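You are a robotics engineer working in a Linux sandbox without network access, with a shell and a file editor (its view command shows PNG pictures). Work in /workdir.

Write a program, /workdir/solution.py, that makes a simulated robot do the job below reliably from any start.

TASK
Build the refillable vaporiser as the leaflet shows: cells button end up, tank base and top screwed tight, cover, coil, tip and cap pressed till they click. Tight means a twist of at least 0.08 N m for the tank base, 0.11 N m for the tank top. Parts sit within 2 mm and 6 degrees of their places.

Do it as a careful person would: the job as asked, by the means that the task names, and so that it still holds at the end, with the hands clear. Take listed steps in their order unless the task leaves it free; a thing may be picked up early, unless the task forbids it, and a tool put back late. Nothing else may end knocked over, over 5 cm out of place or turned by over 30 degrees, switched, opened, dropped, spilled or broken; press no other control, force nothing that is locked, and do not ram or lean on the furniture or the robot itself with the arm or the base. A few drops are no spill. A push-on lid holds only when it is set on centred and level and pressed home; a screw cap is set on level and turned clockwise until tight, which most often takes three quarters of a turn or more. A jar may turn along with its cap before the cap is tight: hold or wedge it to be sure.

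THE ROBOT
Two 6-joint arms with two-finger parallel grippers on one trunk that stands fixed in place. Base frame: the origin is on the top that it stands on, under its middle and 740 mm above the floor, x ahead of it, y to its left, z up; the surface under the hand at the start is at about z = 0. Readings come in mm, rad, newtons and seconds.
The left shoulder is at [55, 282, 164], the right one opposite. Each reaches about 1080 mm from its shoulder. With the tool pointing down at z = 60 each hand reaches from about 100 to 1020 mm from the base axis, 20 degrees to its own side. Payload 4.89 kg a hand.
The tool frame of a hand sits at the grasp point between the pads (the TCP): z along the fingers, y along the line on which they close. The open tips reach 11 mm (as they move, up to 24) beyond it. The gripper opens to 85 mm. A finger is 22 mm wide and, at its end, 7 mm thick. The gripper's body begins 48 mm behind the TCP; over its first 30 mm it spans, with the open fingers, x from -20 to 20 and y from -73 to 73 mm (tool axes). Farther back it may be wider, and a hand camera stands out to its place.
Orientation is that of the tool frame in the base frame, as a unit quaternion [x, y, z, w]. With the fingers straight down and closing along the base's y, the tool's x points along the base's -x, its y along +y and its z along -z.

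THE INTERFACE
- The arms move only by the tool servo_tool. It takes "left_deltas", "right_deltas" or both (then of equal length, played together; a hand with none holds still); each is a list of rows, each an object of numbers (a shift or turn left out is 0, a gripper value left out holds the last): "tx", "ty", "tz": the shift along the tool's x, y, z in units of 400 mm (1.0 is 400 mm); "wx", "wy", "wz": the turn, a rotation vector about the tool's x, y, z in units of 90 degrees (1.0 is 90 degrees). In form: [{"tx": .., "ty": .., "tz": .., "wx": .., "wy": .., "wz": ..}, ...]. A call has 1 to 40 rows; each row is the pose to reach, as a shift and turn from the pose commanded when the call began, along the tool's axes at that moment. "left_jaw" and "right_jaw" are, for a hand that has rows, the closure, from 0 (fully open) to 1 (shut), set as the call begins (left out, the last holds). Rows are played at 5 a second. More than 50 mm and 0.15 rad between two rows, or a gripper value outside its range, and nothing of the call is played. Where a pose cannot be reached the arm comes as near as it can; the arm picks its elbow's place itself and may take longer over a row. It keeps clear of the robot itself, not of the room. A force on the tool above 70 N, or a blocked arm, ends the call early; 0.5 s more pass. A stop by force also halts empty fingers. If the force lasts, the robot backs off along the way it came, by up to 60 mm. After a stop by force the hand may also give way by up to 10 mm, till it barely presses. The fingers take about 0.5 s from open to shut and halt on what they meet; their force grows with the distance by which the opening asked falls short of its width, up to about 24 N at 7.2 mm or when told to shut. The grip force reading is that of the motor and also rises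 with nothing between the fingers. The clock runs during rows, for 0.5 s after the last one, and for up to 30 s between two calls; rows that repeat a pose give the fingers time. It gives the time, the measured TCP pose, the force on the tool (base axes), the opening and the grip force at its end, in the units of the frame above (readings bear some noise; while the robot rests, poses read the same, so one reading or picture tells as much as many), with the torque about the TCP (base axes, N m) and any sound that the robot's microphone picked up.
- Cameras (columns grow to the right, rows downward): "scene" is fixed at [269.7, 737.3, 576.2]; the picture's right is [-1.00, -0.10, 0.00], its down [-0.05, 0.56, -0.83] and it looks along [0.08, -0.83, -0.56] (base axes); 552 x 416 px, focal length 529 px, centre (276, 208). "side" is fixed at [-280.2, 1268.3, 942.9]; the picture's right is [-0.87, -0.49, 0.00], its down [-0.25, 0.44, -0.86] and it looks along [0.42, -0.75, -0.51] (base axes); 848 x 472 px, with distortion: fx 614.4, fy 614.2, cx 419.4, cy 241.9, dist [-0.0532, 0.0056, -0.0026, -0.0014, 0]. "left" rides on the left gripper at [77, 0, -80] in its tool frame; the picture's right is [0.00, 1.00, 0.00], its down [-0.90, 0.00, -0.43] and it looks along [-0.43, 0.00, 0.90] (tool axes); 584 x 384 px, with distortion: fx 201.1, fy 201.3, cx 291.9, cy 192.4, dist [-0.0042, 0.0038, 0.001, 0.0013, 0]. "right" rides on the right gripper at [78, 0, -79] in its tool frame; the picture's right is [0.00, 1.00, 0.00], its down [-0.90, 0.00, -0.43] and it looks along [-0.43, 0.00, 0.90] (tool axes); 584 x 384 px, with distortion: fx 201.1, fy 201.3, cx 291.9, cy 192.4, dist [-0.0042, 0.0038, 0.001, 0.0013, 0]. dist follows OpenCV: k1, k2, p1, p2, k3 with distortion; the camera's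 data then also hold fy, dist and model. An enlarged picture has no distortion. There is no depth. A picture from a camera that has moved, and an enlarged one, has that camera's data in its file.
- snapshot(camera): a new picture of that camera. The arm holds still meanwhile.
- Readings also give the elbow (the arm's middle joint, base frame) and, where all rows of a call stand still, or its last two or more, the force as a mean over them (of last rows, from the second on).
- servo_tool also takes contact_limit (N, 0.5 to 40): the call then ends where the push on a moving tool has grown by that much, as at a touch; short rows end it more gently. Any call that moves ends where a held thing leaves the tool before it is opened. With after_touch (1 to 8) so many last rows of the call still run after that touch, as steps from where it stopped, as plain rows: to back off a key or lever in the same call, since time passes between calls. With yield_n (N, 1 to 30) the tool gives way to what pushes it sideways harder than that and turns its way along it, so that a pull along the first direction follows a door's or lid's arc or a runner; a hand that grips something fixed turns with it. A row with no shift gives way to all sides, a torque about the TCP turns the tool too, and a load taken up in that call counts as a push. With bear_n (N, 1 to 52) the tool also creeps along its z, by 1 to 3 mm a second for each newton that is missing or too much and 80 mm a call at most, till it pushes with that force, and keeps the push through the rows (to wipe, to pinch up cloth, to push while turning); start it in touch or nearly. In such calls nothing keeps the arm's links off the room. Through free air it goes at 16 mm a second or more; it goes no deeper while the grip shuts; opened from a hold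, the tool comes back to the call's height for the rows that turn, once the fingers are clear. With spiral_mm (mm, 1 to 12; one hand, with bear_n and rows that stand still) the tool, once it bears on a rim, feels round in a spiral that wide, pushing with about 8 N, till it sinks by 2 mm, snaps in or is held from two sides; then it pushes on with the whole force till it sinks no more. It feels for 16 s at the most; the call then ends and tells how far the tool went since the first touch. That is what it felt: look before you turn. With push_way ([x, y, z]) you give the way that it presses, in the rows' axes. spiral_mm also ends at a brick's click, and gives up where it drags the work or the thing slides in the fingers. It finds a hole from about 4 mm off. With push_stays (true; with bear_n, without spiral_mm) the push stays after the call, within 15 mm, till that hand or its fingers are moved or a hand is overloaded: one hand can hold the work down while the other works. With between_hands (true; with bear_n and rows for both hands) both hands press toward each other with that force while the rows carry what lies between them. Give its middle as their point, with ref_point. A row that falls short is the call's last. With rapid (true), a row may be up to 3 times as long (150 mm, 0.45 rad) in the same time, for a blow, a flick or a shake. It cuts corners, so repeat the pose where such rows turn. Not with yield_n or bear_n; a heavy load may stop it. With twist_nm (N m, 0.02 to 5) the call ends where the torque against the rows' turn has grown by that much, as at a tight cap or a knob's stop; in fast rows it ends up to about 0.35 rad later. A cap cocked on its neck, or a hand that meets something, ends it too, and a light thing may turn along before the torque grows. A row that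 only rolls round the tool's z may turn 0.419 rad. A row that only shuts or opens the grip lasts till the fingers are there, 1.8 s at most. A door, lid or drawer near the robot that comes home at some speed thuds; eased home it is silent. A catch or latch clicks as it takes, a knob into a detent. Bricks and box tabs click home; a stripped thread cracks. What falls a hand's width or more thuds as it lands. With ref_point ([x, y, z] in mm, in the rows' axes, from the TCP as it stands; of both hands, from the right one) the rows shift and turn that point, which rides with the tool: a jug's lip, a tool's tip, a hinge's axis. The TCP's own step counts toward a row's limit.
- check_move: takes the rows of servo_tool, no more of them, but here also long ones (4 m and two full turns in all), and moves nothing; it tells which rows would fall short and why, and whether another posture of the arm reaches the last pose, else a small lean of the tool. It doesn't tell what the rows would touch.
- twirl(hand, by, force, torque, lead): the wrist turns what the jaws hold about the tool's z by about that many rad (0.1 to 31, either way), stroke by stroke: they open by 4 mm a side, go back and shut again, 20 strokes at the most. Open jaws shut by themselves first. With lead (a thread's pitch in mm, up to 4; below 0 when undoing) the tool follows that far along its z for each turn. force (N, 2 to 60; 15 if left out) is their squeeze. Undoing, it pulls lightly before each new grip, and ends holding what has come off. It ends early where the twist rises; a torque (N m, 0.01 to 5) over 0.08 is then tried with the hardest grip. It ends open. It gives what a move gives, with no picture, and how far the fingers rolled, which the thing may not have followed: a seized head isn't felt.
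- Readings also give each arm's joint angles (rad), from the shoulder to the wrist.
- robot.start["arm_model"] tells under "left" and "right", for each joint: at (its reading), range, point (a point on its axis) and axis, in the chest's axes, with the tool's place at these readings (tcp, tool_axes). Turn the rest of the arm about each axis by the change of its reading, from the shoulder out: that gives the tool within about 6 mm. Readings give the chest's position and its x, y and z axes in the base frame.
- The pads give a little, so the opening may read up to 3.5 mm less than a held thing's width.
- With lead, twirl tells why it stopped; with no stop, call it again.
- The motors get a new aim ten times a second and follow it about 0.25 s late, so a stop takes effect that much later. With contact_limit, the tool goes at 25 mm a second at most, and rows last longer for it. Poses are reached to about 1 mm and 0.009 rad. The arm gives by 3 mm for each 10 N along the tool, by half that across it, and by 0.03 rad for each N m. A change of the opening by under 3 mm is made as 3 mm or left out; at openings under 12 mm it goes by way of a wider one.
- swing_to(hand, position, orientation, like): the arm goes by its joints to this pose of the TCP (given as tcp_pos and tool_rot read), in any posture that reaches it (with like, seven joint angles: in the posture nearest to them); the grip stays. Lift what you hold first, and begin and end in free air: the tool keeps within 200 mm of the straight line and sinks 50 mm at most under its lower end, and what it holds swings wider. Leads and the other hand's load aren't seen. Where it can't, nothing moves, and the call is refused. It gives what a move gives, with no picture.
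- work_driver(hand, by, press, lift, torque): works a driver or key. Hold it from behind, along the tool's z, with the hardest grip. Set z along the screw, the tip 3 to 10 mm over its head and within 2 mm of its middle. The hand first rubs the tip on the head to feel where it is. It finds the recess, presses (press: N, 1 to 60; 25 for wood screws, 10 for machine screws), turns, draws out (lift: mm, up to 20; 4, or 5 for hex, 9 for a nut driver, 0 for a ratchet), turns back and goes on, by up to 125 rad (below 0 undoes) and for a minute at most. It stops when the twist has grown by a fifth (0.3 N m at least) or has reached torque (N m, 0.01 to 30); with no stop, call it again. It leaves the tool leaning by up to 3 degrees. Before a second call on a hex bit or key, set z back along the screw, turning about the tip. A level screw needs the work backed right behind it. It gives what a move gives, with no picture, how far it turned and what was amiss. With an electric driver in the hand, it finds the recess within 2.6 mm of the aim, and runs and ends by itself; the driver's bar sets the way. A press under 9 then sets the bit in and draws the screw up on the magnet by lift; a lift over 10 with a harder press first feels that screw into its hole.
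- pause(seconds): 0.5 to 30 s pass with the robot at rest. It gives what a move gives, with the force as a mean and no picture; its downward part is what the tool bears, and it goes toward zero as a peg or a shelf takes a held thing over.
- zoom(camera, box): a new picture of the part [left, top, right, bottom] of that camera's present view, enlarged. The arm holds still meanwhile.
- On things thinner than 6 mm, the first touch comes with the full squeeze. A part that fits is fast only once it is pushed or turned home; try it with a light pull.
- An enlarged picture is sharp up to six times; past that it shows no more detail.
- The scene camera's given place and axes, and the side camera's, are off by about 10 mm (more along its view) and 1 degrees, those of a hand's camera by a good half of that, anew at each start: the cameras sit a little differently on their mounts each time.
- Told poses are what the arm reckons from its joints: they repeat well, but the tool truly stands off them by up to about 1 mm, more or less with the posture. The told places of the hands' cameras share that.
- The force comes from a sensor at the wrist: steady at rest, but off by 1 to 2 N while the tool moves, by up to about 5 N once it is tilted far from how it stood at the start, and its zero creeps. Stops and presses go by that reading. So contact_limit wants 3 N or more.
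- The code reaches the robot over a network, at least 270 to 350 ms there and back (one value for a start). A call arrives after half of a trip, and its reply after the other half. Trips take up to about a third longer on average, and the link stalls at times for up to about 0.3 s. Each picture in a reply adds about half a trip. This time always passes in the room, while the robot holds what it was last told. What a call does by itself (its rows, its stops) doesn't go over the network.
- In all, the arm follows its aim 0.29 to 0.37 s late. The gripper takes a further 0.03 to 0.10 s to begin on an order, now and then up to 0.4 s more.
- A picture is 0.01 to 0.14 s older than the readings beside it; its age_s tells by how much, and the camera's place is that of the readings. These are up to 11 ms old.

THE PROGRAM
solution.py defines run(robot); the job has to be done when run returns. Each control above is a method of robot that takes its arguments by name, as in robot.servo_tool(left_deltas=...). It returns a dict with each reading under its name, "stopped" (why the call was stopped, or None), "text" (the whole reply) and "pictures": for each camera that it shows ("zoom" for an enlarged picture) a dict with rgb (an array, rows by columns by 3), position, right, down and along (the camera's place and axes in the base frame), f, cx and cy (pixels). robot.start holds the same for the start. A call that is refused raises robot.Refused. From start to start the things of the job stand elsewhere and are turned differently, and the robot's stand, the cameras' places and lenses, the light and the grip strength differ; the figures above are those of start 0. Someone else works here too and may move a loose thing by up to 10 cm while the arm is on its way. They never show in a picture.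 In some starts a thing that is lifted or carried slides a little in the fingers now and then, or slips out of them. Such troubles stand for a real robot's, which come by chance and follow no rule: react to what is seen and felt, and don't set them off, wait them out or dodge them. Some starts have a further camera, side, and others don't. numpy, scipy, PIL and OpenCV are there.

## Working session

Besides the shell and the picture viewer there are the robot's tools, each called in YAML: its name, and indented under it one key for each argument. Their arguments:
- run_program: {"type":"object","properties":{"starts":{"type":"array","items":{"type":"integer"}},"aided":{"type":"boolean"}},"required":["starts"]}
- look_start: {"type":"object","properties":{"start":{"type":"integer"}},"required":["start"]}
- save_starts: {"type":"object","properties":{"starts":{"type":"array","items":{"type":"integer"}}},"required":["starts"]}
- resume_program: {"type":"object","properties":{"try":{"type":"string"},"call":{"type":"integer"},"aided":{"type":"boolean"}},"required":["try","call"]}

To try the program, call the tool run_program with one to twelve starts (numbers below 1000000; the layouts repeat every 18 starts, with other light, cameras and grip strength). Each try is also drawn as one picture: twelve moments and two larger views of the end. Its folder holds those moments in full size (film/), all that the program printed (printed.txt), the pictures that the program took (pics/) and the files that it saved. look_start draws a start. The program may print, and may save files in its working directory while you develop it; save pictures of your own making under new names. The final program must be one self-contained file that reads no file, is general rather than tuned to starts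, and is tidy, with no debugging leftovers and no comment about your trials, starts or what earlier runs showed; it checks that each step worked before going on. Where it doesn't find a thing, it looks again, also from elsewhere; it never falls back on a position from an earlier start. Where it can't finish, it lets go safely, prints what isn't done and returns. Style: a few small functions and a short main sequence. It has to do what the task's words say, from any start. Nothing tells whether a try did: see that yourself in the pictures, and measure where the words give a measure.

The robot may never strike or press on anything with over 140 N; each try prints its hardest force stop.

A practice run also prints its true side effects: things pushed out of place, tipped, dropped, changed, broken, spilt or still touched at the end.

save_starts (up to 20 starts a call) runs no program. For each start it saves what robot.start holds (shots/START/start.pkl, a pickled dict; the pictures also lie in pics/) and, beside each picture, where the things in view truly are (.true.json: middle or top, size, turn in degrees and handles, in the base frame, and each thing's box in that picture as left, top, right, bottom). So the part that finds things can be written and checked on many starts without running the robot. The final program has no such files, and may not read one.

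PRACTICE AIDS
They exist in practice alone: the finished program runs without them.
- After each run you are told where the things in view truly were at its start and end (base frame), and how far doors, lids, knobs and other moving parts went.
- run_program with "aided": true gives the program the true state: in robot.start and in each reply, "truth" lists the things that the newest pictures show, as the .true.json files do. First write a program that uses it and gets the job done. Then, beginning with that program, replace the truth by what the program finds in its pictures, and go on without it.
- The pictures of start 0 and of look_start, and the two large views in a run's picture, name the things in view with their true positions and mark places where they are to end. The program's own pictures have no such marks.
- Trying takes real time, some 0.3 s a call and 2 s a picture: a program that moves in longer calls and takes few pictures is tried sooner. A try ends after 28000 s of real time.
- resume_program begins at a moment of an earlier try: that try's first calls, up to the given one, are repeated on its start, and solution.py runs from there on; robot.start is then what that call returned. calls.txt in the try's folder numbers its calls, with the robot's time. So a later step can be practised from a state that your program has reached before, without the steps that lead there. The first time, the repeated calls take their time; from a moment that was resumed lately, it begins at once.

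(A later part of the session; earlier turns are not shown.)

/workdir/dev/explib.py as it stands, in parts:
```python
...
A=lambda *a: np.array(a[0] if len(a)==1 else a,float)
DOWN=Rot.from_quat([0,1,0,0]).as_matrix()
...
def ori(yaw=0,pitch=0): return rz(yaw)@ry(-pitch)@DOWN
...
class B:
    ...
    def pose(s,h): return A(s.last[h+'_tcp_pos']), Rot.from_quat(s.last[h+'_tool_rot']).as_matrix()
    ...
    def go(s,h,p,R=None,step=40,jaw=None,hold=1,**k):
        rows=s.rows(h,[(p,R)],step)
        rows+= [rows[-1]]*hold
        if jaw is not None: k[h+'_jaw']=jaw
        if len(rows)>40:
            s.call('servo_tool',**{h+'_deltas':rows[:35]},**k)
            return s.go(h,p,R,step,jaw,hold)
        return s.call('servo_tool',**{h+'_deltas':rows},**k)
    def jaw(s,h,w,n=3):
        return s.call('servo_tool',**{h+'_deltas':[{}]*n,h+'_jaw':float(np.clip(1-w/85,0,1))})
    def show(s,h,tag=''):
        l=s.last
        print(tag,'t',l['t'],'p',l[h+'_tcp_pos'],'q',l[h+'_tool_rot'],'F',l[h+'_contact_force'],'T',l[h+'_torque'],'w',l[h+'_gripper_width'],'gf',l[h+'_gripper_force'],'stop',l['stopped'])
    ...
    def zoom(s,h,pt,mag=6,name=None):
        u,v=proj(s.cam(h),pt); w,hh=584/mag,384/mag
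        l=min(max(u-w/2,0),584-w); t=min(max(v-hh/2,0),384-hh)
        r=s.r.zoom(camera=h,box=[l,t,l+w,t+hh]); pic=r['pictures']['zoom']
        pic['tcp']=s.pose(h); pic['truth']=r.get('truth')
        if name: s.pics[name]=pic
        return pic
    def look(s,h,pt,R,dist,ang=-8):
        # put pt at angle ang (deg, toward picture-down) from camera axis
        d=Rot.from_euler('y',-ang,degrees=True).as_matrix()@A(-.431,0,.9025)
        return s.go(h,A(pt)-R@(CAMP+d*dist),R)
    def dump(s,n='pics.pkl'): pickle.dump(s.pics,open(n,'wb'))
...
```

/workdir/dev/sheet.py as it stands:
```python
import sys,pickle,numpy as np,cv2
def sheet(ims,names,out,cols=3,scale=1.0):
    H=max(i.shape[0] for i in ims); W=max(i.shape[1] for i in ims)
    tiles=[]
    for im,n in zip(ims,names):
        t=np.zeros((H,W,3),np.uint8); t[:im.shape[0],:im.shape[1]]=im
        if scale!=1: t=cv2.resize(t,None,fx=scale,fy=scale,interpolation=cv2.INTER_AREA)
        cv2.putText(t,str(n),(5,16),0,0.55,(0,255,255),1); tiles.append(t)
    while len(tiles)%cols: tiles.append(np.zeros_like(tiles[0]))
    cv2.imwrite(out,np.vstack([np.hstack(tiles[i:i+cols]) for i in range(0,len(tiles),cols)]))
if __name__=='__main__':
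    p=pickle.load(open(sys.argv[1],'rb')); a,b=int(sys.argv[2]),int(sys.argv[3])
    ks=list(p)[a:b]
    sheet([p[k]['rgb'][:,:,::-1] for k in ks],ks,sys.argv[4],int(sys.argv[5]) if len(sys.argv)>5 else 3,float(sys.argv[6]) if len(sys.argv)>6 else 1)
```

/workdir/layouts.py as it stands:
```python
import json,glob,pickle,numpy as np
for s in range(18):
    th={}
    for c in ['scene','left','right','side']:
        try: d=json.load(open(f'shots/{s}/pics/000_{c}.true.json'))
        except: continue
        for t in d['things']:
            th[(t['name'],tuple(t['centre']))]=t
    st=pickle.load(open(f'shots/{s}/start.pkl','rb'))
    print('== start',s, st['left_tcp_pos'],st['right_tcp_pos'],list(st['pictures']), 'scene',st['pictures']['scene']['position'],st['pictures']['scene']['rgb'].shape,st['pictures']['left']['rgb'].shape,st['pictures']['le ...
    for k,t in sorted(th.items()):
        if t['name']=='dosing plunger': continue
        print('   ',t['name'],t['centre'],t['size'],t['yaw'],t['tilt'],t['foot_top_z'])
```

```bash
cd /workdir; python3 dev/sheet.py runs/004_start0/pics.pkl 0 14 pics/a.png 4 0.85;  python3 dev/sheet.py runs/004_start0/pics.pkl 14 26 pics/b.png 4 0.85; cat runs/004_start0/printed.txt | head -12
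```

```text
cell t 6.2 p [392.5, 283.9, 174.6] q [0.001, 1.0, -0.001, 0.0] F [0.1, -0.2, 0.4] T [0.03, 0.01, 0.01] w 85.1 gf 0.1 stop None
cell t 8.6 p [288.4, 283.6, 156.5] q [-0.002, 0.976, 0.002, 0.217] F [1.1, 0.2, -0.2] T [-0.02, 0.14, -0.02] w 85.1 gf 0.1 stop None
cell cover t 11.4 p [511.7, 290.7, 147.2] q [-0.001, 1.0, 0.0, -0.002] F [-0.5, 0.4, -0.2] T [-0.07, -0.07, 0.01] w 85.1 gf 0.1 stop None
cell cover t 13.8 p [393.9, 290.9, 123.3] q [0.0, 0.976, -0.001, 0.216] F [0.5, -0.2, 0.2] T [0.02, 0.08, 0.0] w 85.1 gf 0.2 stop None
rack2 t 16.1 p [450.1, 225.3, 140.3] q [-0.001, 1.0, 0.003, 0.002] F [-0.7, 0.1, -0.2] T [-0.02, -0.07, -0.01] w 85.1 gf 0.1 stop None
rack2 t 18.5 p [346.0, 225.1, 121.4] q [0.0, 0.976, -0.002, 0.216] F [-0.2, 0.0, 0.4] T [0.0, 0.01, -0.01] w 85.1 gf 0.0 stop None
body t 20.9 p [430.4, 112.4, 184.4] q [0.001, 1.0, 0.001, -0.002] F [-0.9, 0.3, -0.1] T [-0.05, -0.12, 0.01] w 85.1 gf 0.0 stop None
body t 23.2 p [326.2, 114.1, 166.2] q [0.0, 0.976, 0.0, 0.218] F [-0.2, 0.7, 0.1] T [-0.08, 0.0, -0.05] w 85.1 gf 0.0 stop None
tank tube t 25.6 p [317.7, 109.0, 133.3] q [0.001, 1.0, -0.001, 0.001] F [-0.1, -0.1, 0.9] T [0.01, -0.02, 0.01] w 85.1 gf 0.2 stop None
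tank tube t 28.0 p [213.9, 110.0, 113.8] q [0.0, 0.977, -0.001, 0.216] F [0.6, 0.1, 0.4] T [-0.02, 0.11, -0.01] w 85.1 gf 0.1 stop None
heating coil t 30.9 p [470.8, 29.7, 125.8] q [0.001, 1.0, 0.001, 0.0] F [-0.3, 1.0, -0.5] T [-0.15, -0.04, -0.01] w 85.1 gf 0.1 stop None
heating coil t 33.3 p [366.2, 29.1, 107.4] q [-0.005, 0.976, 0.002, 0.216] F [0.6, 0.3, 0.2] T [-0.03, 0.1, -0.04] w 85.1 gf 0.0 stop None
```

View /workdir/pics/a.png

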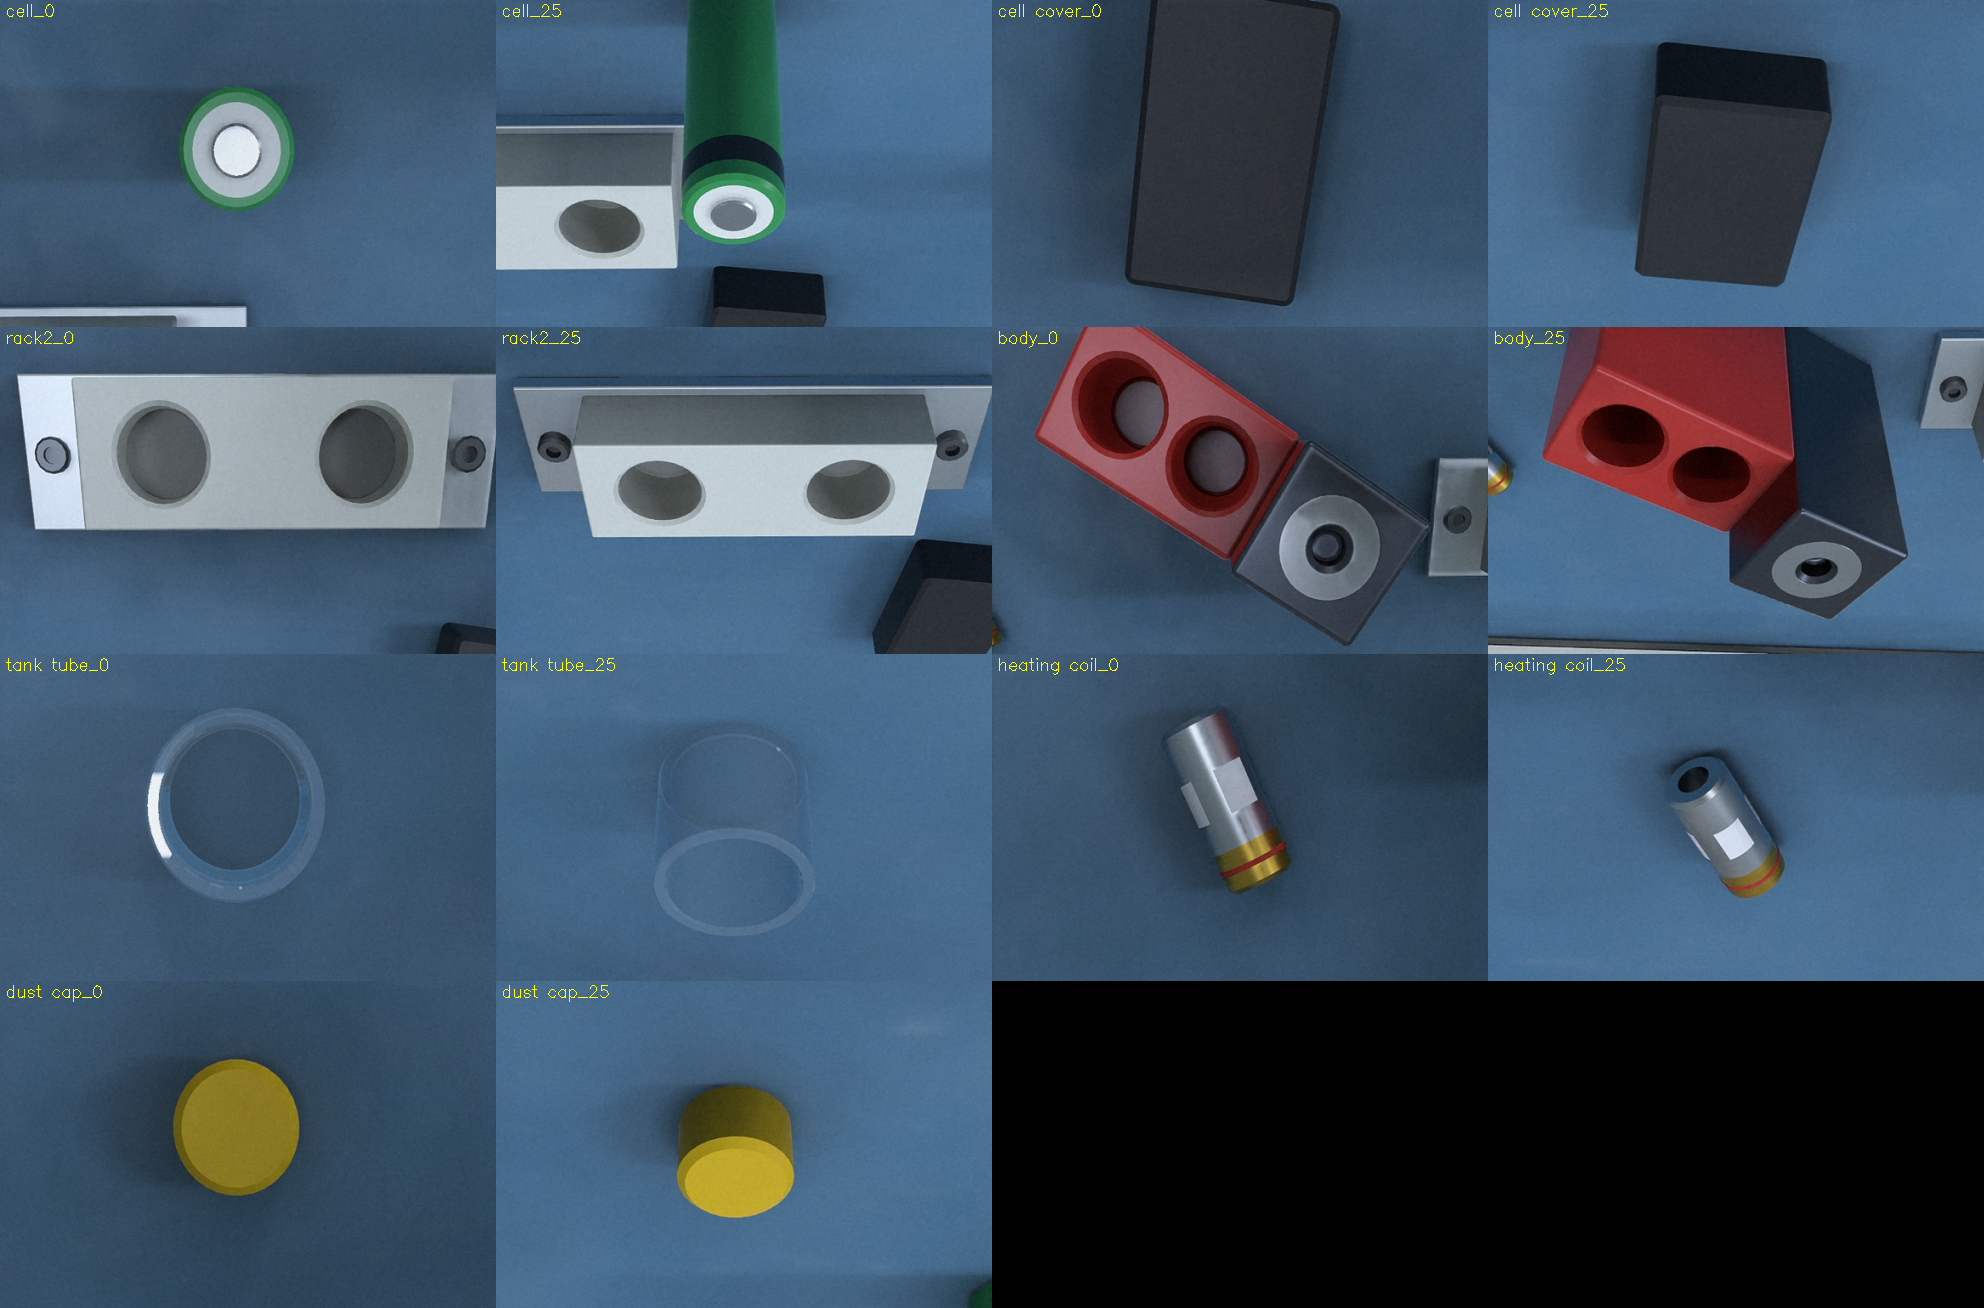

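View /workdir/pics/b.png

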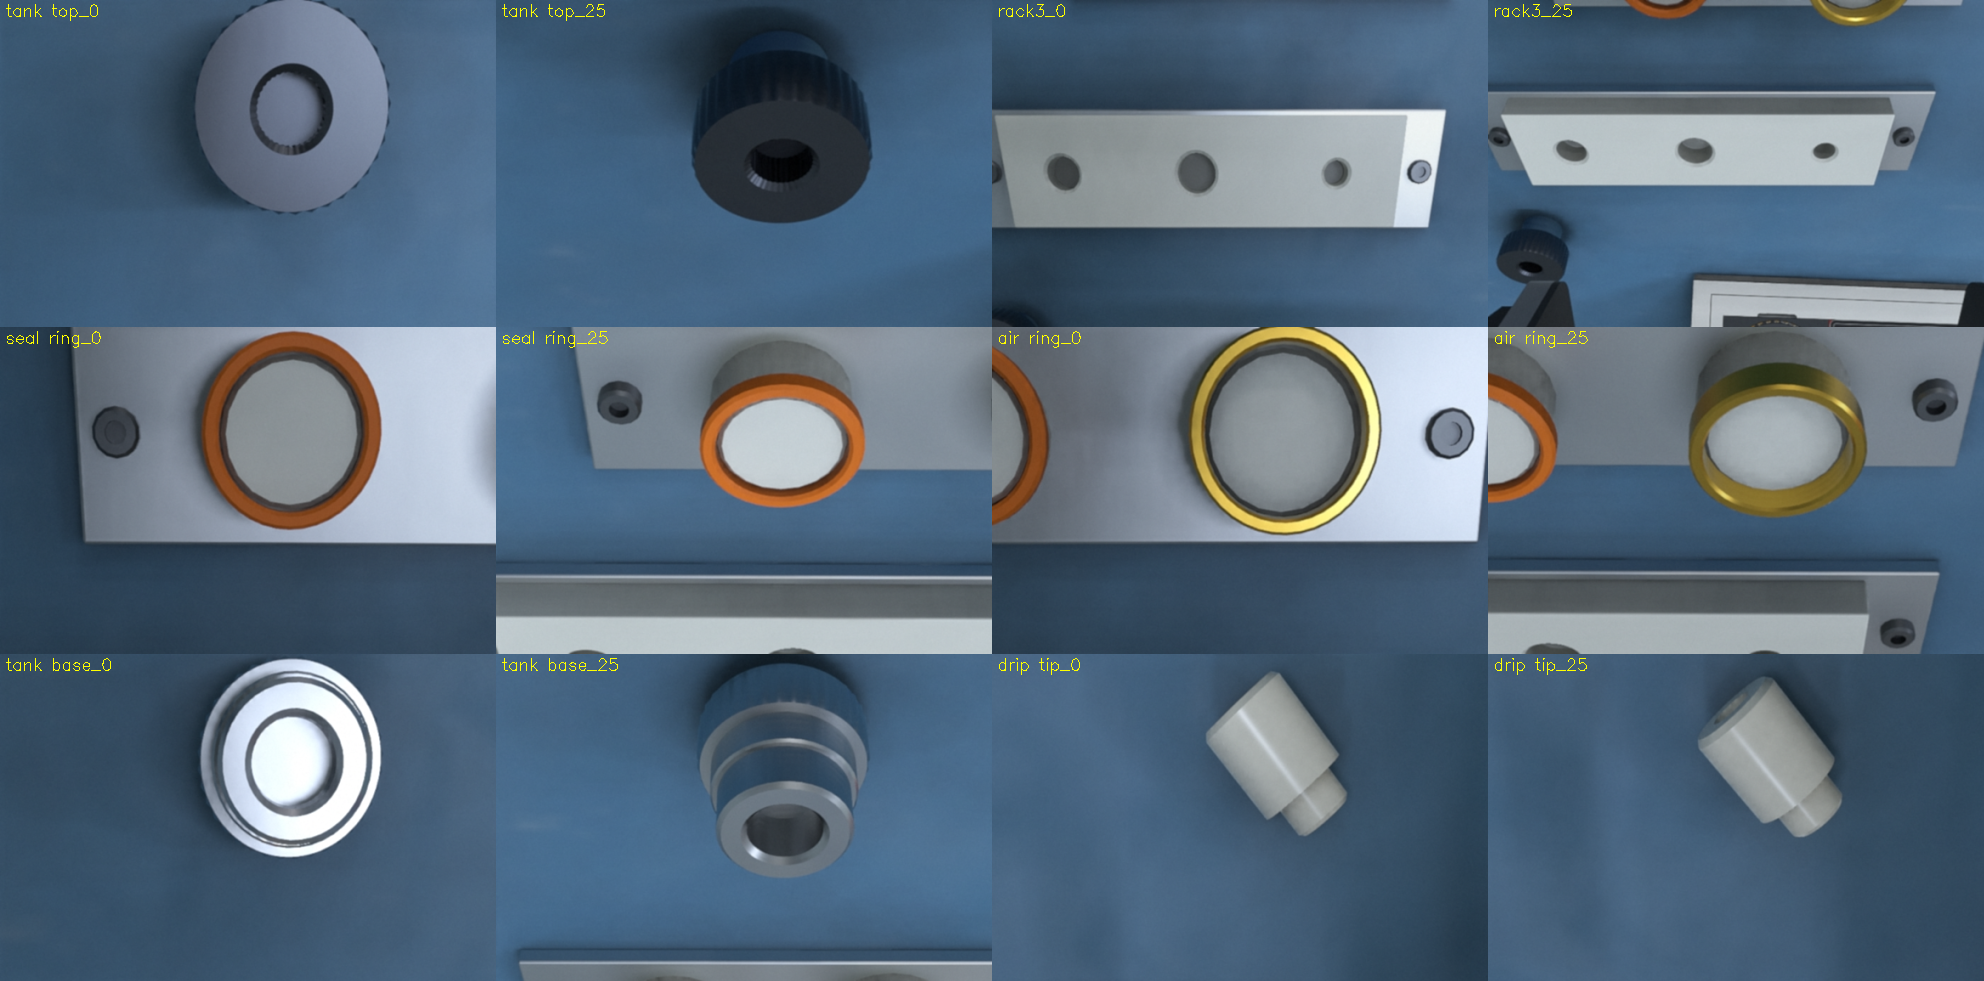

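```bash
cd /workdir
cat > dev/ortho.py <<'E'
import pickle,numpy as np,cv2,sys
def proj(pic,P):
    d=P-pic['position']; z=d@pic['along']; x=d@pic['right']/z; y=d@pic['down']/z
    if 'dist' in pic:
        k1,k2,p1,p2,k3=pic['dist']; r2=x*x+y*y; g=1+k1*r2+k2*r2*r2
        x,y=x*g+2*p1*x*y+p2*(r2+2*x*x), y*g+p1*(r2+2*y*y)+2*p2*x*y
    return np.where(z>0,pic['cx']+pic['f']*x,-1),pic['cy']+pic.get('fy',pic['f'])*y
def ortho(pic,x0=900,x1=-250,y0=800,y1=-900,s=2,z=0):
    X,Y=np.meshgrid(np.arange(x0,x1,-s),np.arange(y0,y1,-s),indexing='ij')
    u,v=proj(pic,np.dstack([X,Y,X*0+z]).astype(float))
    im=cv2.remap(pic['rgb'][:,:,::-1].copy(),u.astype('f4'),v.astype('f4'),cv2.INTER_LINEAR)
    for x in range(-200,901,100):
        r=int((x0-x)/s); im[r:r+1,::4]=(0,255,255); cv2.putText(im,str(x),(0,r),0,.4,(0,255,255))
    for y in range(-900,801,100):
        c=int((y0-y)/s); im[::4,c:c+1]=(0,255,255); cv2.putText(im,str(y),(c,10),0,.4,(0,255,255))
    return im
if __name__=='__main__':
    ims=[]
    for s,c in [(0,'right'),(7,'right'),(3,'scene'),(13,'side')]:
        ims.append(ortho(pickle.load(open(f'shots/{s}/start.pkl','rb'))['pictures'][c]))
    cv2.imwrite('pics/a.png',np.vstack([np.hstack(ims[:2]),np.hstack(ims[2:])]))
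E
python3 dev/ortho.py; python3 -c "
import pickle,numpy as np
for s in range(18):
    st=pickle.load(open(f'shots/{s}/start.pkl','rb'))
    print(s,st['left_joint angles'],st['right_joint angles'],st['left_tool_rot'],st['pictures']['left']['cx'],st['pictures']['left']['dist'][:2],st['pictures']['right']['f'])
"
```

```text
0 [0.033, -0.133, 0.0, 1.662, 1.529, 1.571, 0.031] [0.389, -0.003, 0.0, 1.504, 1.501, 1.571, 0.391] [0.001, 1.0, 0.0, 0.0] 291.9 [-0.0042  0.0038] 201.1
1 [-0.127, 0.148, 0.0, 1.583, 1.731, 1.569, -0.129] [0.267, 0.11, 0.0, 1.585, 1.695, 1.569, 0.267] [0.001, 1.0, -0.001, -0.001] 291.9 [-0.0042  0.0038] 201.1
2 [0.108, 0.218, 0.0, 1.51, 1.726, 1.571, 0.108] [-0.087, 0.145, 0.0, 1.477, 1.621, 1.571, -0.087] [0.0, 1.0, 0.0, 0.0] 291.9 [-0.0042  0.0038] 201.1
3 [-0.178, 0.18, 0.0, 1.421, 1.602, 1.571, -0.178] [0.145, -0.024, 0.0, 1.564, 1.541, 1.571, 0.145] [0.0, 1.0, 0.0, 0.0] 291.9 [-0.0042  0.0038] 201.1
4 [0.433, 0.045, 0.0, 1.463, 1.506, 1.571, 0.433] [-0.182, 0.045, 0.0, 1.506, 1.553, 1.573, -0.183] [0.0, 1.0, 0.0, -0.001] 291.9 [-0.0042  0.0038] 201.1
5 [-0.225, 0.016, 0.0, 1.539, 1.557, 1.571, -0.225] [0.386, 0.23, 0.0, 1.344, 1.574, 1.571, 0.386] [0.0, 1.0, 0.0, 0.001] 291.9 [-0.0042  0.0038] 201.1
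6 [0.403, 0.01, 0.0, 1.524, 1.532, 1.571, 0.403] [-0.159, 0.028, 0.0, 1.503, 1.534, 1.573, -0.161] [0.0, 1.0, 0.0, -0.001] 291.9 [-0.0042  0.0038] 201.1
7 [0.429, 0.038, 0.0, 1.492, 1.531, 1.571, 0.428] [-0.349, 0.127, 0.0, 1.56, 1.688, 1.571, -0.349] [0.0, 1.0, 0.0, 0.0] 291.9 [-0.0042  0.0038] 201.1
8 [-0.127, 0.005, 0.0, 1.599, 1.604, 1.571, -0.131] [0.278, 0.115, 0.0, 1.388, 1.503, 1.571, 0.278] [0.001, 1.0, 0.0, 0.0] 291.9 [-0.0042  0.0038] 201.1
9 [0.529, 0.403, 0.0, 1.145, 1.546, 1.573, 0.529] [-0.194, -0.597, 0.0, 2.157, 1.56, 1.573, -0.194] [0.0, 1.0, 0.001, 0.0] 291.9 [-0.0042  0.0038] 201.1
10 [-0.817, -0.572, 0.0, 1.936, 1.361, 1.571, -0.817] [0.628, 0.278, 0.0, 1.358, 1.635, 1.571, 0.628] [0.0, 1.0, 0.0, 0.0] 291.9 [-0.0042  0.0038] 201.1
11 [0.693, 0.11, 0.0, 1.391, 1.501, 1.569, 0.693] [-0.531, -0.182, 0.0, 1.696, 1.515, 1.573, -0.532] [0.0, 1.0, -0.001, 0.0] 291.9 [-0.0042  0.0038] 201.1
12 [0.435, 0.047, 0.0, 1.497, 1.543, 1.571, 0.435] [-0.229, -0.351, 0.0, 2.056, 1.707, 1.571, -0.229] [0.0, 1.0, 0.0, -0.001] 291.9 [-0.0042  0.0038] 201.1
13 [-0.15, -0.295, 0.0, 1.843, 1.548, 1.573, -0.15] [0.644, 0.045, 0.0, 1.504, 1.552, 1.571, 0.644] [0.0, 1.0, 0.001, 0.0] 291.9 [-0.0042  0.0038] 201.1
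14 [0.571, 0.216, 0.0, 1.501, 1.717, 1.569, 0.571] [-0.578, -0.581, 0.0, 1.93, 1.353, 1.573, -0.579] [0.0, 1.0, -0.001, 0.0] 291.9 [-0.0042  0.0038] 201.1
15 [0.4, 0.005, 0.0, 1.522, 1.527, 1.569, 0.4] [-0.031, -0.18, 0.0, 1.911, 1.731, 1.571, -0.031] [0.0, 1.0, -0.001, -0.001] 291.9 [-0.0042  0.0038] 201.1
16 [0.44, 0.054, 0.0, 1.471, 1.525, 1.571, 0.44] [-0.274, -0.003, 0.0, 1.703, 1.702, 1.571, -0.274] [0.0, 1.0, 0.0, 0.0] 291.9 [-0.0042  0.0038] 201.1
17 [0.178, 0.009, 0.0, 1.529, 1.538, 1.571, 0.178] [0.148, 0.077, 0.0, 1.529, 1.606, 1.571, 0.148] [0.0, 1.0, 0.0, 0.0] 291.9 [-0.0042  0.0038] 201.1
```

View /workdir/pics/a.png

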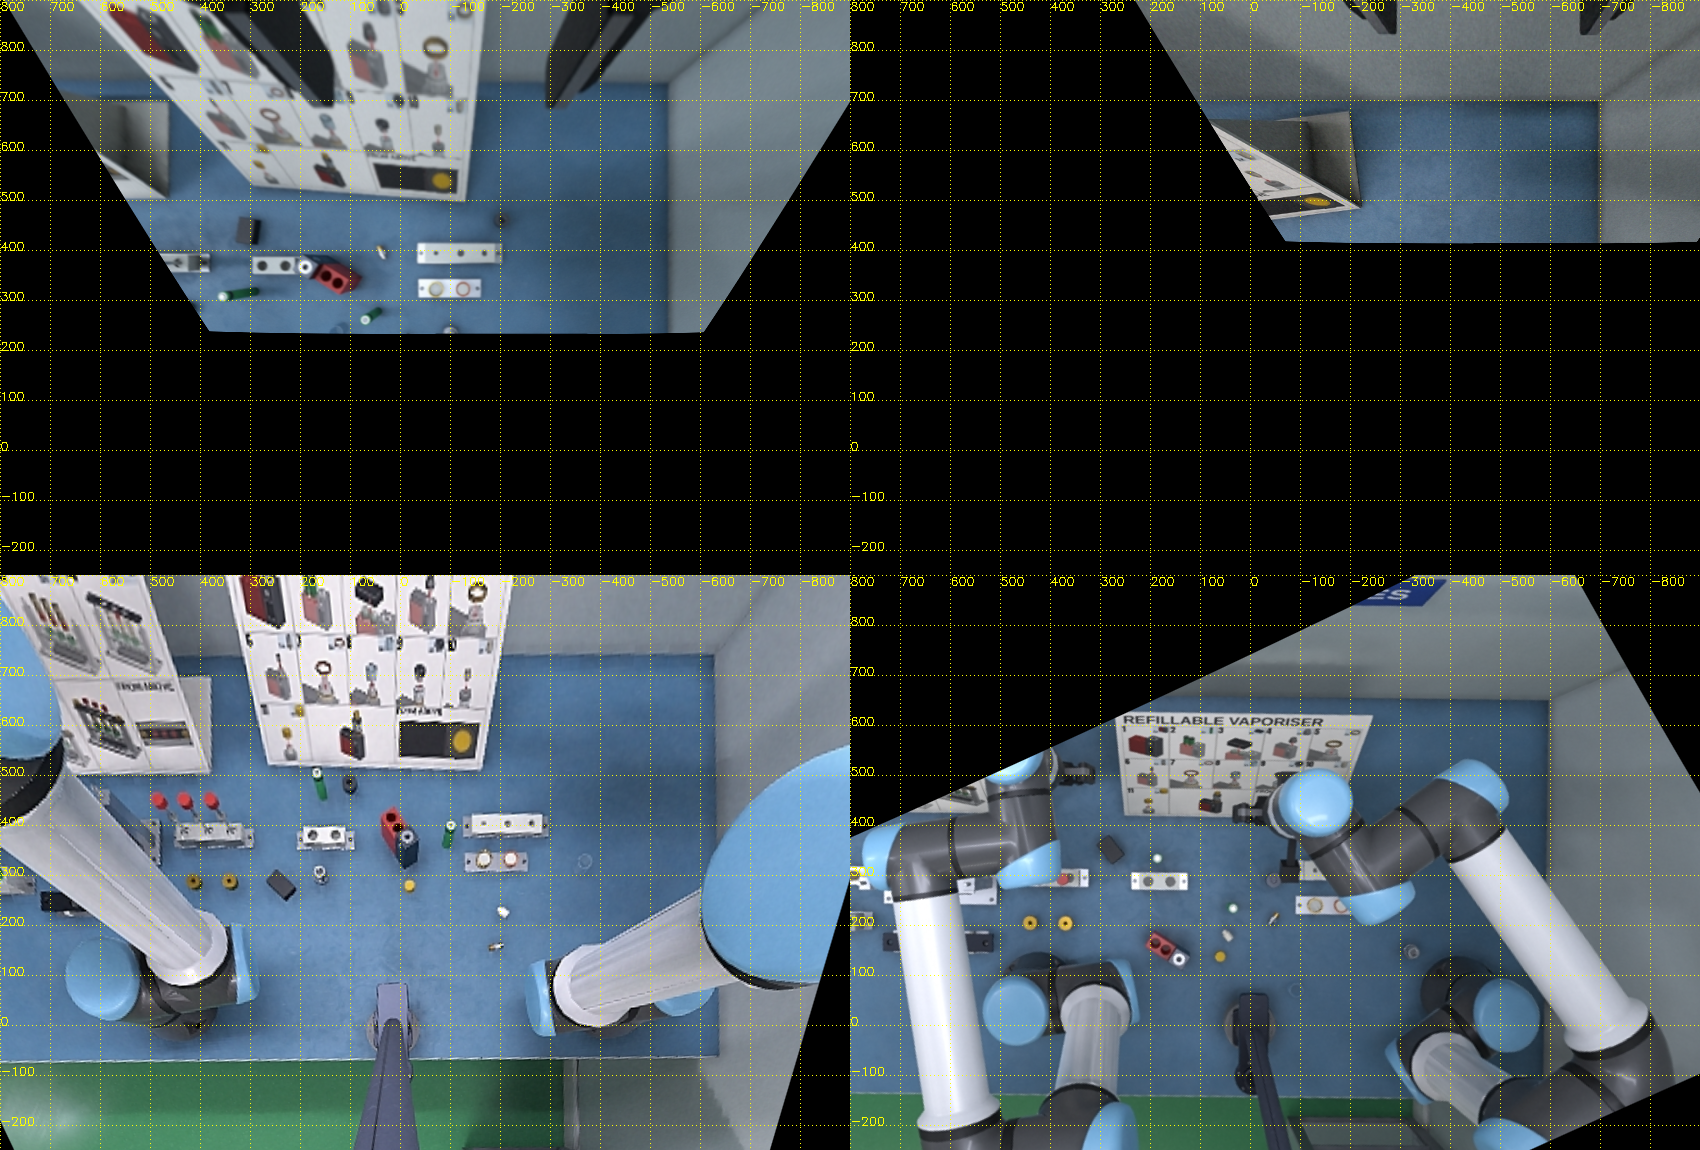

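```bash
cd /workdir
cat > dev/e2.py <<'E'
def run(robot):
    b=B(robot)
    T={t['name']:A(t['centre']) for t in robot.start['truth']}
    ring=(T['air ring']+T['seal ring'])/2
    b.go('right',[420,-380,380],DOWN)
    for h in ['left','right']:
        b.go(h,[300,40 if h=='left' else -200,300],DOWN)
        b.go(h,[300,40 if h=='left' else -200,150],DOWN)
        for w in [85,50,20]:
            b.jaw(h,w); b.show(h)
            b.pics[f'{h}_full{w}']=robot.snapshot(camera=h)['pictures'][h]
            b.pics[f'{h}_full{w}']['w']=b.last[h+'_gripper_width']; b.pics[f'{h}_full{w}']['tcp']=b.pose(h)
            p,R=b.pose(h)
            pic=b.zoom(h,p+R@A(0,0,8),2.2 if w>60 else 3,f'{h}_fing{w}'); pic['w']=b.last[h+'_gripper_width']
        b.jaw(h,85)
        sg=1 if h=='left' else -1
        for yaw,pitch,dist,ang in [(0,0,200,-25),(-60*sg,0,200,-25),(-120*sg,0,200,-25),(-170*sg,0,200,-25),(-170*sg,0,190,10),(-90*sg,0,190,10),(-90*sg,25,200,0),(0,0,190,10),(0,25,200,0),(0,0,320,-25)]:
            b.look(h,ring,ori(yaw,pitch),dist,ang); b.show(h)
            b.zoom(h,ring,3.5,f'{h}_cal{yaw}_{pitch}_{dist}_{ang}')
        if h=='left':
            b.go(h,[300,100,300],DOWN)
            for i,(p,yw,pt) in enumerate([([230,100,200],-150,30),([250,0,200],-175,30),([150,180,230],-110,30)]):
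                b.go(h,p,ori(yw,pt)); b.show(h)
                b.pics[f'mast{i}']=robot.snapshot(camera=h)['pictures'][h]
            b.go(h,[300,100,300],ori(-60))
            b.go(h,[400,400,300],DOWN)
    b.dump()
E
cat dev/explib.py dev/e2.py > solution.py
```

```text
(no output)
```

run_program:
  starts: [3,15]
  aided: true

```text
start 3: the program ran to its end; ended at 121 s after 74 calls; force stops 0; side effects: none; picture: runs/005_start3/film.png
truly, at the start (base frame, mm): vaporiser body middle [365.0, -15.0, 38.0], turned -148.0 degrees; battery cell middle [468.0, 135.0, 33.0], turned 92.0 degrees; battery cell middle [371.0, -109.0, 33.0], turned 137.0 degrees; air ring middle [334.0, -179.0, 17.0], turned -90.0 degrees; seal ring middle [334.0, -231.0, 16.0], turned -90.0 degrees; tank tube middle [323.0, -371.0, 13.0], turned -66.0 degrees; cell cover middle [289.0, 217.0, 8.0], turned -134.0 degrees; tank base middle [304.0, 138.0, 15.0], turned -164.0 degrees; heating coil middle [166.0, -203.0, 6.0], turned 15.0 degrees; tank top middle [479.0, 81.0, 12.0], turned 163.0 degrees; drip tip middle [234.0, -217.0, 8.0], turned 50.0 degrees; dust cap middle [285.0, -34.0, 7.0], turned 38.0 degrees; leaflet middle [608.0, 565.0, 133.0], turned -90.0 degrees; dosing plunger middle [384.0, 394.0, 63.0], turned -90.0 degrees; dosing plunger middle [384.0, 350.0, 63.0], turned -90.0 degrees; dosing plunger middle [384.0, 306.0, 63.0], turned -90.0 degrees
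truly, at the end (base frame, mm): vaporiser body middle [365.0, -15.0, 38.0], turned -148.0 degrees; battery cell middle [468.0, 135.0, 33.0], turned 92.0 degrees; battery cell middle [371.0, -109.0, 33.0], turned 137.0 degrees; air ring middle [334.0, -179.0, 17.0], turned -90.0 degrees; seal ring middle [334.0, -231.0, 16.0], turned -90.0 degrees; tank tube middle [323.0, -371.0, 13.0], turned -66.0 degrees; cell cover middle [289.0, 217.0, 8.0], turned -134.0 degrees; tank base middle [304.0, 138.0, 15.0], turned -164.0 degrees; heating coil middle [166.0, -203.0, 6.0], turned 15.0 degrees; tank top middle [479.0, 81.0, 12.0], turned 163.0 degrees; drip tip middle [234.0, -217.0, 8.0], turned 50.0 degrees; dust cap middle [285.0, -34.0, 7.0], turned 38.0 degrees; dosing plunger middle [384.0, 394.0, 63.0], turned -90.0 degrees; dosing plunger middle [384.0, 350.0, 63.0], turned -90.0 degrees; dosing plunger middle [384.0, 306.0, 63.0], turned -90.0 degrees; thumb nut middle [294.0, 385.0, 9.0], turned -90.0 degrees
 q [0.689, 0.691, -0.152, 0.154] F [2.0, -0.8, 0.8] T [0.17, 0.25, -0.14] w 84.8 gf 0.0 stop None
 t 45.5 p [301.1, -205.0, 91.8] q [-0.001, 1.0, 0.001, 0.001] F [0.4, 0.6, -0.1] T [-0.07, 0.06, 0.0] w 84.8 gf 0.1 stop None
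 t 48.2 p [284.3, -205.4, 104.9] q [-0.001, 0.976, -0.001, 0.217] F [0.2, 0.0, 0.8] T [0.06, 0.11, 0.01] w 84.8 gf 0.1 stop None
 t 51.1 p [409.5, -205.1, 256.8] q [0.001, 1.0, 0.0, 0.0] F [0.0, 0.6, -0.2] T [-0.1, 0.0, -0.01] w 84.8 gf 0.1 stop None
 t 60.2 p [229.9, 100.4, 200.3] q [0.933, 0.249, -0.253, 0.064] F [1.4, 0.3, 0.6] T [-0.04, 0.09, -0.02] w 84.8 gf 0.0 stop None
 t 62.8 p [249.8, 0.4, 199.9] q [0.965, 0.044, -0.259, 0.013] F [0.1, 0.3, 0.4] T [-0.07, -0.05, 0.02] w 84.8 gf 0.1 stop None
 t 66.5 p [150.6, 179.9, 230.8] q [0.791, 0.556, -0.209, 0.149] F [3.0, -0.5, 1.0] T [0.14, 0.33, -0.23] w 84.8 gf 0.1 stop None
 t 79.1 p [299.7, -199.7, 150.4] q [0.0, 1.0, 0.0, 0.0] F [0.0, -0.3, 0.7] T [0.04, -0.01, 0.0] w 85.2 gf 0.1 stop None
 t 82.2 p [299.7, -199.7, 150.4] q [0.0, 1.0, 0.0, 0.0] F [-0.1, -0.3, 0.5] T [0.06, -0.03, 0.0] w 50.0 gf 0.0 stop None
 t 85.2 p [299.7, -199.7, 150.4] q [0.0, 1.0, 0.0, 0.0] F [0.0, -0.2, 0.3] T [0.04, -0.02, 0.0] w 20.0 gf 0.1 stop None
 t 90.3 p [410.4, -204.9, 137.0] q [0.0, 1.0, 0.0, -0.001] F [0.0, -0.4, 0.4] T [0.05, -0.01, 0.0] w 85.2 gf 0.0 stop None
 t 94.0 p [371.8, -138.9, 137.3] q [-0.501, 0.866, 0.001, 0.001] F [0.1, -0.8, 0.6] T [0.12, 0.0, -0.02] w 85.2 gf 0.3 stop None
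 t 97.7 p [296.1, -139.1, 136.8] q [0.866, -0.5, 0.001, 0.0] F [0.3, -0.5, 0.1] T [0.08, 0.03, -0.01] w 85.2 gf 0.1 stop None
 t 101.0 p [259.4, -191.5, 137.0] q [0.996, -0.089, -0.002, -0.001] F [0.1, 0.4, 0.6] T [-0.04, 0.02, -0.01] w 85.2 gf 0.1 stop None
 t 103.5 p [365.4, -210.7, 92.1] q [0.996, -0.084, 0.0, -0.001] F [0.0, -0.4, 0.7] T [0.05, -0.01, 0.01] w 85.2 gf 0.1 stop None
 t 107.5 p [334.2, -237.7, 91.7] q [-0.704, 0.71, -0.002, 0.001] F [0.4, 0.4, 0.2] T [-0.04, 0.06, 0.0] w 85.2 gf 0.0 stop None
 t 110.1 p [333.9, -254.7, 104.6] q [0.692, -0.689, -0.152, -0.152] F [0.4, -0.5, 0.3] T [0.02, 0.04, 0.02] w 85.2 gf 0.0 stop None
 t 114.5 p [301.5, -204.4, 91.7] q [0.0, 1.0, 0.0, -0.001] F [0.1, -0.5, 0.2] T [0.08, 0.0, -0.01] w 85.2 gf 0.1 stop None
 t 117.2 p [284.3, -205.2, 104.5] q [-0.001, 0.976, 0.0, 0.217] F [2.1, -0.5, -0.3] T [0.07, 0.24, 0.02] w 85.2 gf 0.1 stop None
 t 120.0 p [409.2, -205.7, 256.5] q [0.002, 1.0, 0.0, -0.003] F [-0.4, -0.3, 0.2] T [0.03, -0.06, 0.0] w 85.2 gf 0.0 stop None

start 15: the program ran to its end; ended at 113 s after 74 calls; force stops 0; side effects: none; picture: runs/005_start15/film.png
truly, at the start (base frame, mm): vaporiser body middle [219.0, -21.0, 38.0], turned -122.0 degrees; battery cell middle [206.0, 216.0, 33.0], turned -77.0 degrees; battery cell middle [194.0, -168.0, 33.0], turned -82.0 degrees; air ring middle [284.0, -179.0, 17.0], turned -90.0 degrees; seal ring middle [284.0, -231.0, 16.0], turned -90.0 degrees; tank tube middle [408.0, -24.0, 13.0], turned 26.0 degrees; cell cover middle [124.0, 88.0, 8.0], turned 2.0 degrees; tank base middle [225.0, -274.0, 15.0], turned -87.0 degrees; heating coil middle [349.0, -344.0, 6.0], turned 128.0 degrees; tank top middle [291.0, -91.0, 12.0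], turned 75.0 degrees; drip tip middle [392.0, -113.0, 8.0], turned 84.0 degrees; dust cap middle [354.0, -18.0, 7.0], turned 106.0 degrees; leaflet middle [573.0, -31.0, 133.0], turned -94.0 degrees; dosing plunger middle [334.0, 306.0, 63.0], turned -90.0 degrees; dosing plunger middle [334.0, 350.0, 63.0], turned -90.0 degrees; dosing plunger middle [334.0, 394.0, 63.0], turned -90.0 degrees
truly, at the end (base frame, mm): vaporiser body middle [219.0, -21.0, 38.0], turned -122.0 degrees; battery cell middle [206.0, 216.0, 33.0], turned -77.0 degrees; battery cell middle [194.0, -168.0, 33.0], turned -82.0 degrees; air ring middle [284.0, -179.0, 17.0], turned -90.0 degrees; seal ring middle [284.0, -231.0, 16.0], turned -90.0 degrees; tank tube middle [408.0, -24.0, 13.0], turned 26.0 degrees; cell cover middle [124.0, 88.0, 8.0], turned 2.0 degrees; tank base middle [225.0, -274.0, 15.0], turned -87.0 degrees; heating coil middle [349.0, -344.0, 6.0], turned 128.0 degrees; tank top middle [291.0, -91.0, 12.0], turned 75.0 degrees; drip tip middle [392.0, -113.0, 8.0], turned 84.0 degrees; dust cap middle [354.0, -18.0, 7.0], turned 106.0 degrees; dosing plunger middle [334.0, 394.0, 63.0], turned -90.0 degrees; dosing plunger middle [334.0, 350.0, 63.0], turned -90.0 degrees; dosing plunger middle [334.0, 306.0, 63.0], turned -90.0 degrees; leaflet middle [558.0, 565.0, 133.0], turned -90.0 degrees
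0.691, 0.691, -0.149, 0.153] F [1.1, -0.1, -0.9] T [-0.03, 0.09, -0.05] w 85.3 gf 0.0 stop None
 t 42.0 p [251.0, -204.5, 91.4] q [-0.001, 1.0, -0.003, -0.002] F [0.3, -0.1, 0.3] T [0.03, 0.03, 0.0] w 85.3 gf 0.0 stop None
 t 43.9 p [246.3, -205.0, 95.3] q [0.0, 0.998, -0.001, 0.063] F [0.8, -0.4, -0.3] T [0.06, 0.1, 0.01] w 85.3 gf 0.1 stop None
 t 46.7 p [360.0, -205.2, 257.1] q [0.001, 1.0, 0.001, 0.0] F [0.0, -0.2, -0.1] T [0.03, -0.02, -0.01] w 85.3 gf 0.1 stop None
 t 55.3 p [230.1, 99.4, 200.8] q [0.932, 0.251, -0.252, 0.068] F [0.5, -0.2, 0.8] T [0.0, -0.01, -0.06] w 85.3 gf 0.1 stop None
 t 58.0 p [249.4, 0.2, 199.0] q [0.965, 0.044, -0.258, 0.011] F [-0.5, -0.2, 1.8] T [-0.03, -0.18, -0.08] w 85.3 gf 0.1 stop None
 t 61.5 p [150.7, 179.8, 231.1] q [0.793, 0.553, -0.211, 0.146] F [0.6, 0.2, -0.2] T [-0.04, 0.02, -0.05] w 85.3 gf 0.1 stop None
 t 73.9 p [299.9, -199.8, 150.3] q [0.0, 1.0, 0.0, 0.0] F [0.2, 0.0, 0.2] T [0.02, 0.04, 0.01] w 85.3 gf 0.0 stop None
 t 76.6 p [299.9, -199.8, 150.3] q [0.0, 1.0, 0.0, 0.0] F [0.2, 0.2, -0.2] T [-0.01, 0.05, 0.0] w 50.0 gf 0.1 stop None
 t 79.5 p [299.9, -199.8, 150.3] q [0.0, 1.0, 0.0, 0.0] F [0.3, 0.5, 0.5] T [-0.05, 0.06, 0.0] w 20.0 gf 0.1 stop None
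 t 84.0 p [360.4, -205.6, 136.5] q [0.0, 1.0, 0.0, -0.001] F [-0.1, 0.3, -0.3] T [-0.05, -0.01, 0.01] w 85.3 gf 0.0 stop None
 t 87.6 p [322.5, -138.2, 137.1] q [-0.501, 0.866, -0.001, 0.002] F [0.8, -0.3, -0.3] T [0.05, 0.12, -0.01] w 85.3 gf 0.0 stop None
 t 91.1 p [245.8, -139.5, 137.4] q [0.866, -0.5, -0.002, 0.001] F [0.7, -0.4, 0.6] T [0.07, 0.1, 0.0] w 85.3 gf 0.1 stop None
 t 94.2 p [208.3, -191.9, 136.8] q [0.996, -0.089, 0.0, 0.0] F [0.9, 0.1, -0.1] T [0.01, 0.14, 0.0] w 85.3 gf 0.1 stop None
 t 96.5 p [316.6, -210.7, 92.2] q [0.996, -0.085, 0.001, -0.001] F [-0.1, 0.0, -0.6] T [0.01, 0.0, 0.0] w 85.3 gf 0.0 stop None
 t 100.4 p [283.4, -237.1, 91.6] q [0.707, -0.707, 0.0, 0.0] F [0.4, -0.3, -0.3] T [0.06, 0.05, -0.01] w 85.3 gf 0.1 stop None
 t 103.0 p [284.3, -254.3, 104.8] q [-0.689, 0.693, 0.151, 0.153] F [0.9, -0.3, 0.7] T [-0.01, 0.09, 0.03] w 85.3 gf 0.0 stop None
 t 107.3 p [251.5, -205.7, 91.7] q [-0.003, 1.0, 0.0, 0.001] F [0.2, 0.0, 0.2] T [0.03, 0.04, 0.0] w 85.3 gf 0.1 stop None
 t 109.7 p [233.6, -205.1, 105.3] q [0.001, 0.976, 0.002, 0.216] F [1.6, 1.0, -0.9] T [-0.12, 0.2, -0.1] w 85.3 gf 0.0 stop None
 t 112.5 p [359.8, -204.3, 256.1] q [-0.001, 1.0, -0.001, -0.002] F [0.8, 0.8, -1.2] T [-0.11, 0.11, -0.01] w 85.3 gf 0.0 stop None
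```

```bash
cd /workdir; python3 - <<'E'
import pickle,sys
sys.path.insert(0,'dev')
from sheet import sheet
p=pickle.load(open('runs/005_start3/pics.pkl','rb'))
ks=[k for k in p if 'left_f' in k]+['mast0','mast1','mast2']
sheet([p[k]['rgb'][:,:,::-1] for k in ks],ks,'pics/a.png',3)
print(list(p))
E
```

```text
['left_full85', 'left_fing85', 'left_full50', 'left_fing50', 'left_full20', 'left_fing20', 'left_cal0_0_200_-25', 'left_cal-60_0_200_-25', 'left_cal-120_0_200_-25', 'left_cal-170_0_200_-25', 'left_cal-170_0_190_10', 'left_cal-90_0_190_10', 'left_cal-90_25_200_0', 'left_cal0_0_190_10', 'left_cal0_25_200_0', 'left_cal0_0_320_-25', 'mast0', 'mast1', 'mast2', 'right_full85', 'right_fing85', 'right_full50', 'right_fing50', 'right_full20', 'right_fing20', 'right_cal0_0_200_-25', 'right_cal60_0_200_-25', 'right_cal120_0_200_-25', 'right_cal170_0_200_-25', 'right_cal170_0_190_10', 'right_cal90_0_190_10', 'right_cal90_25_200_0', 'right_cal0_0_190_10', 'right_cal0_25_200_0', 'right_cal0_0_320_-25']
```

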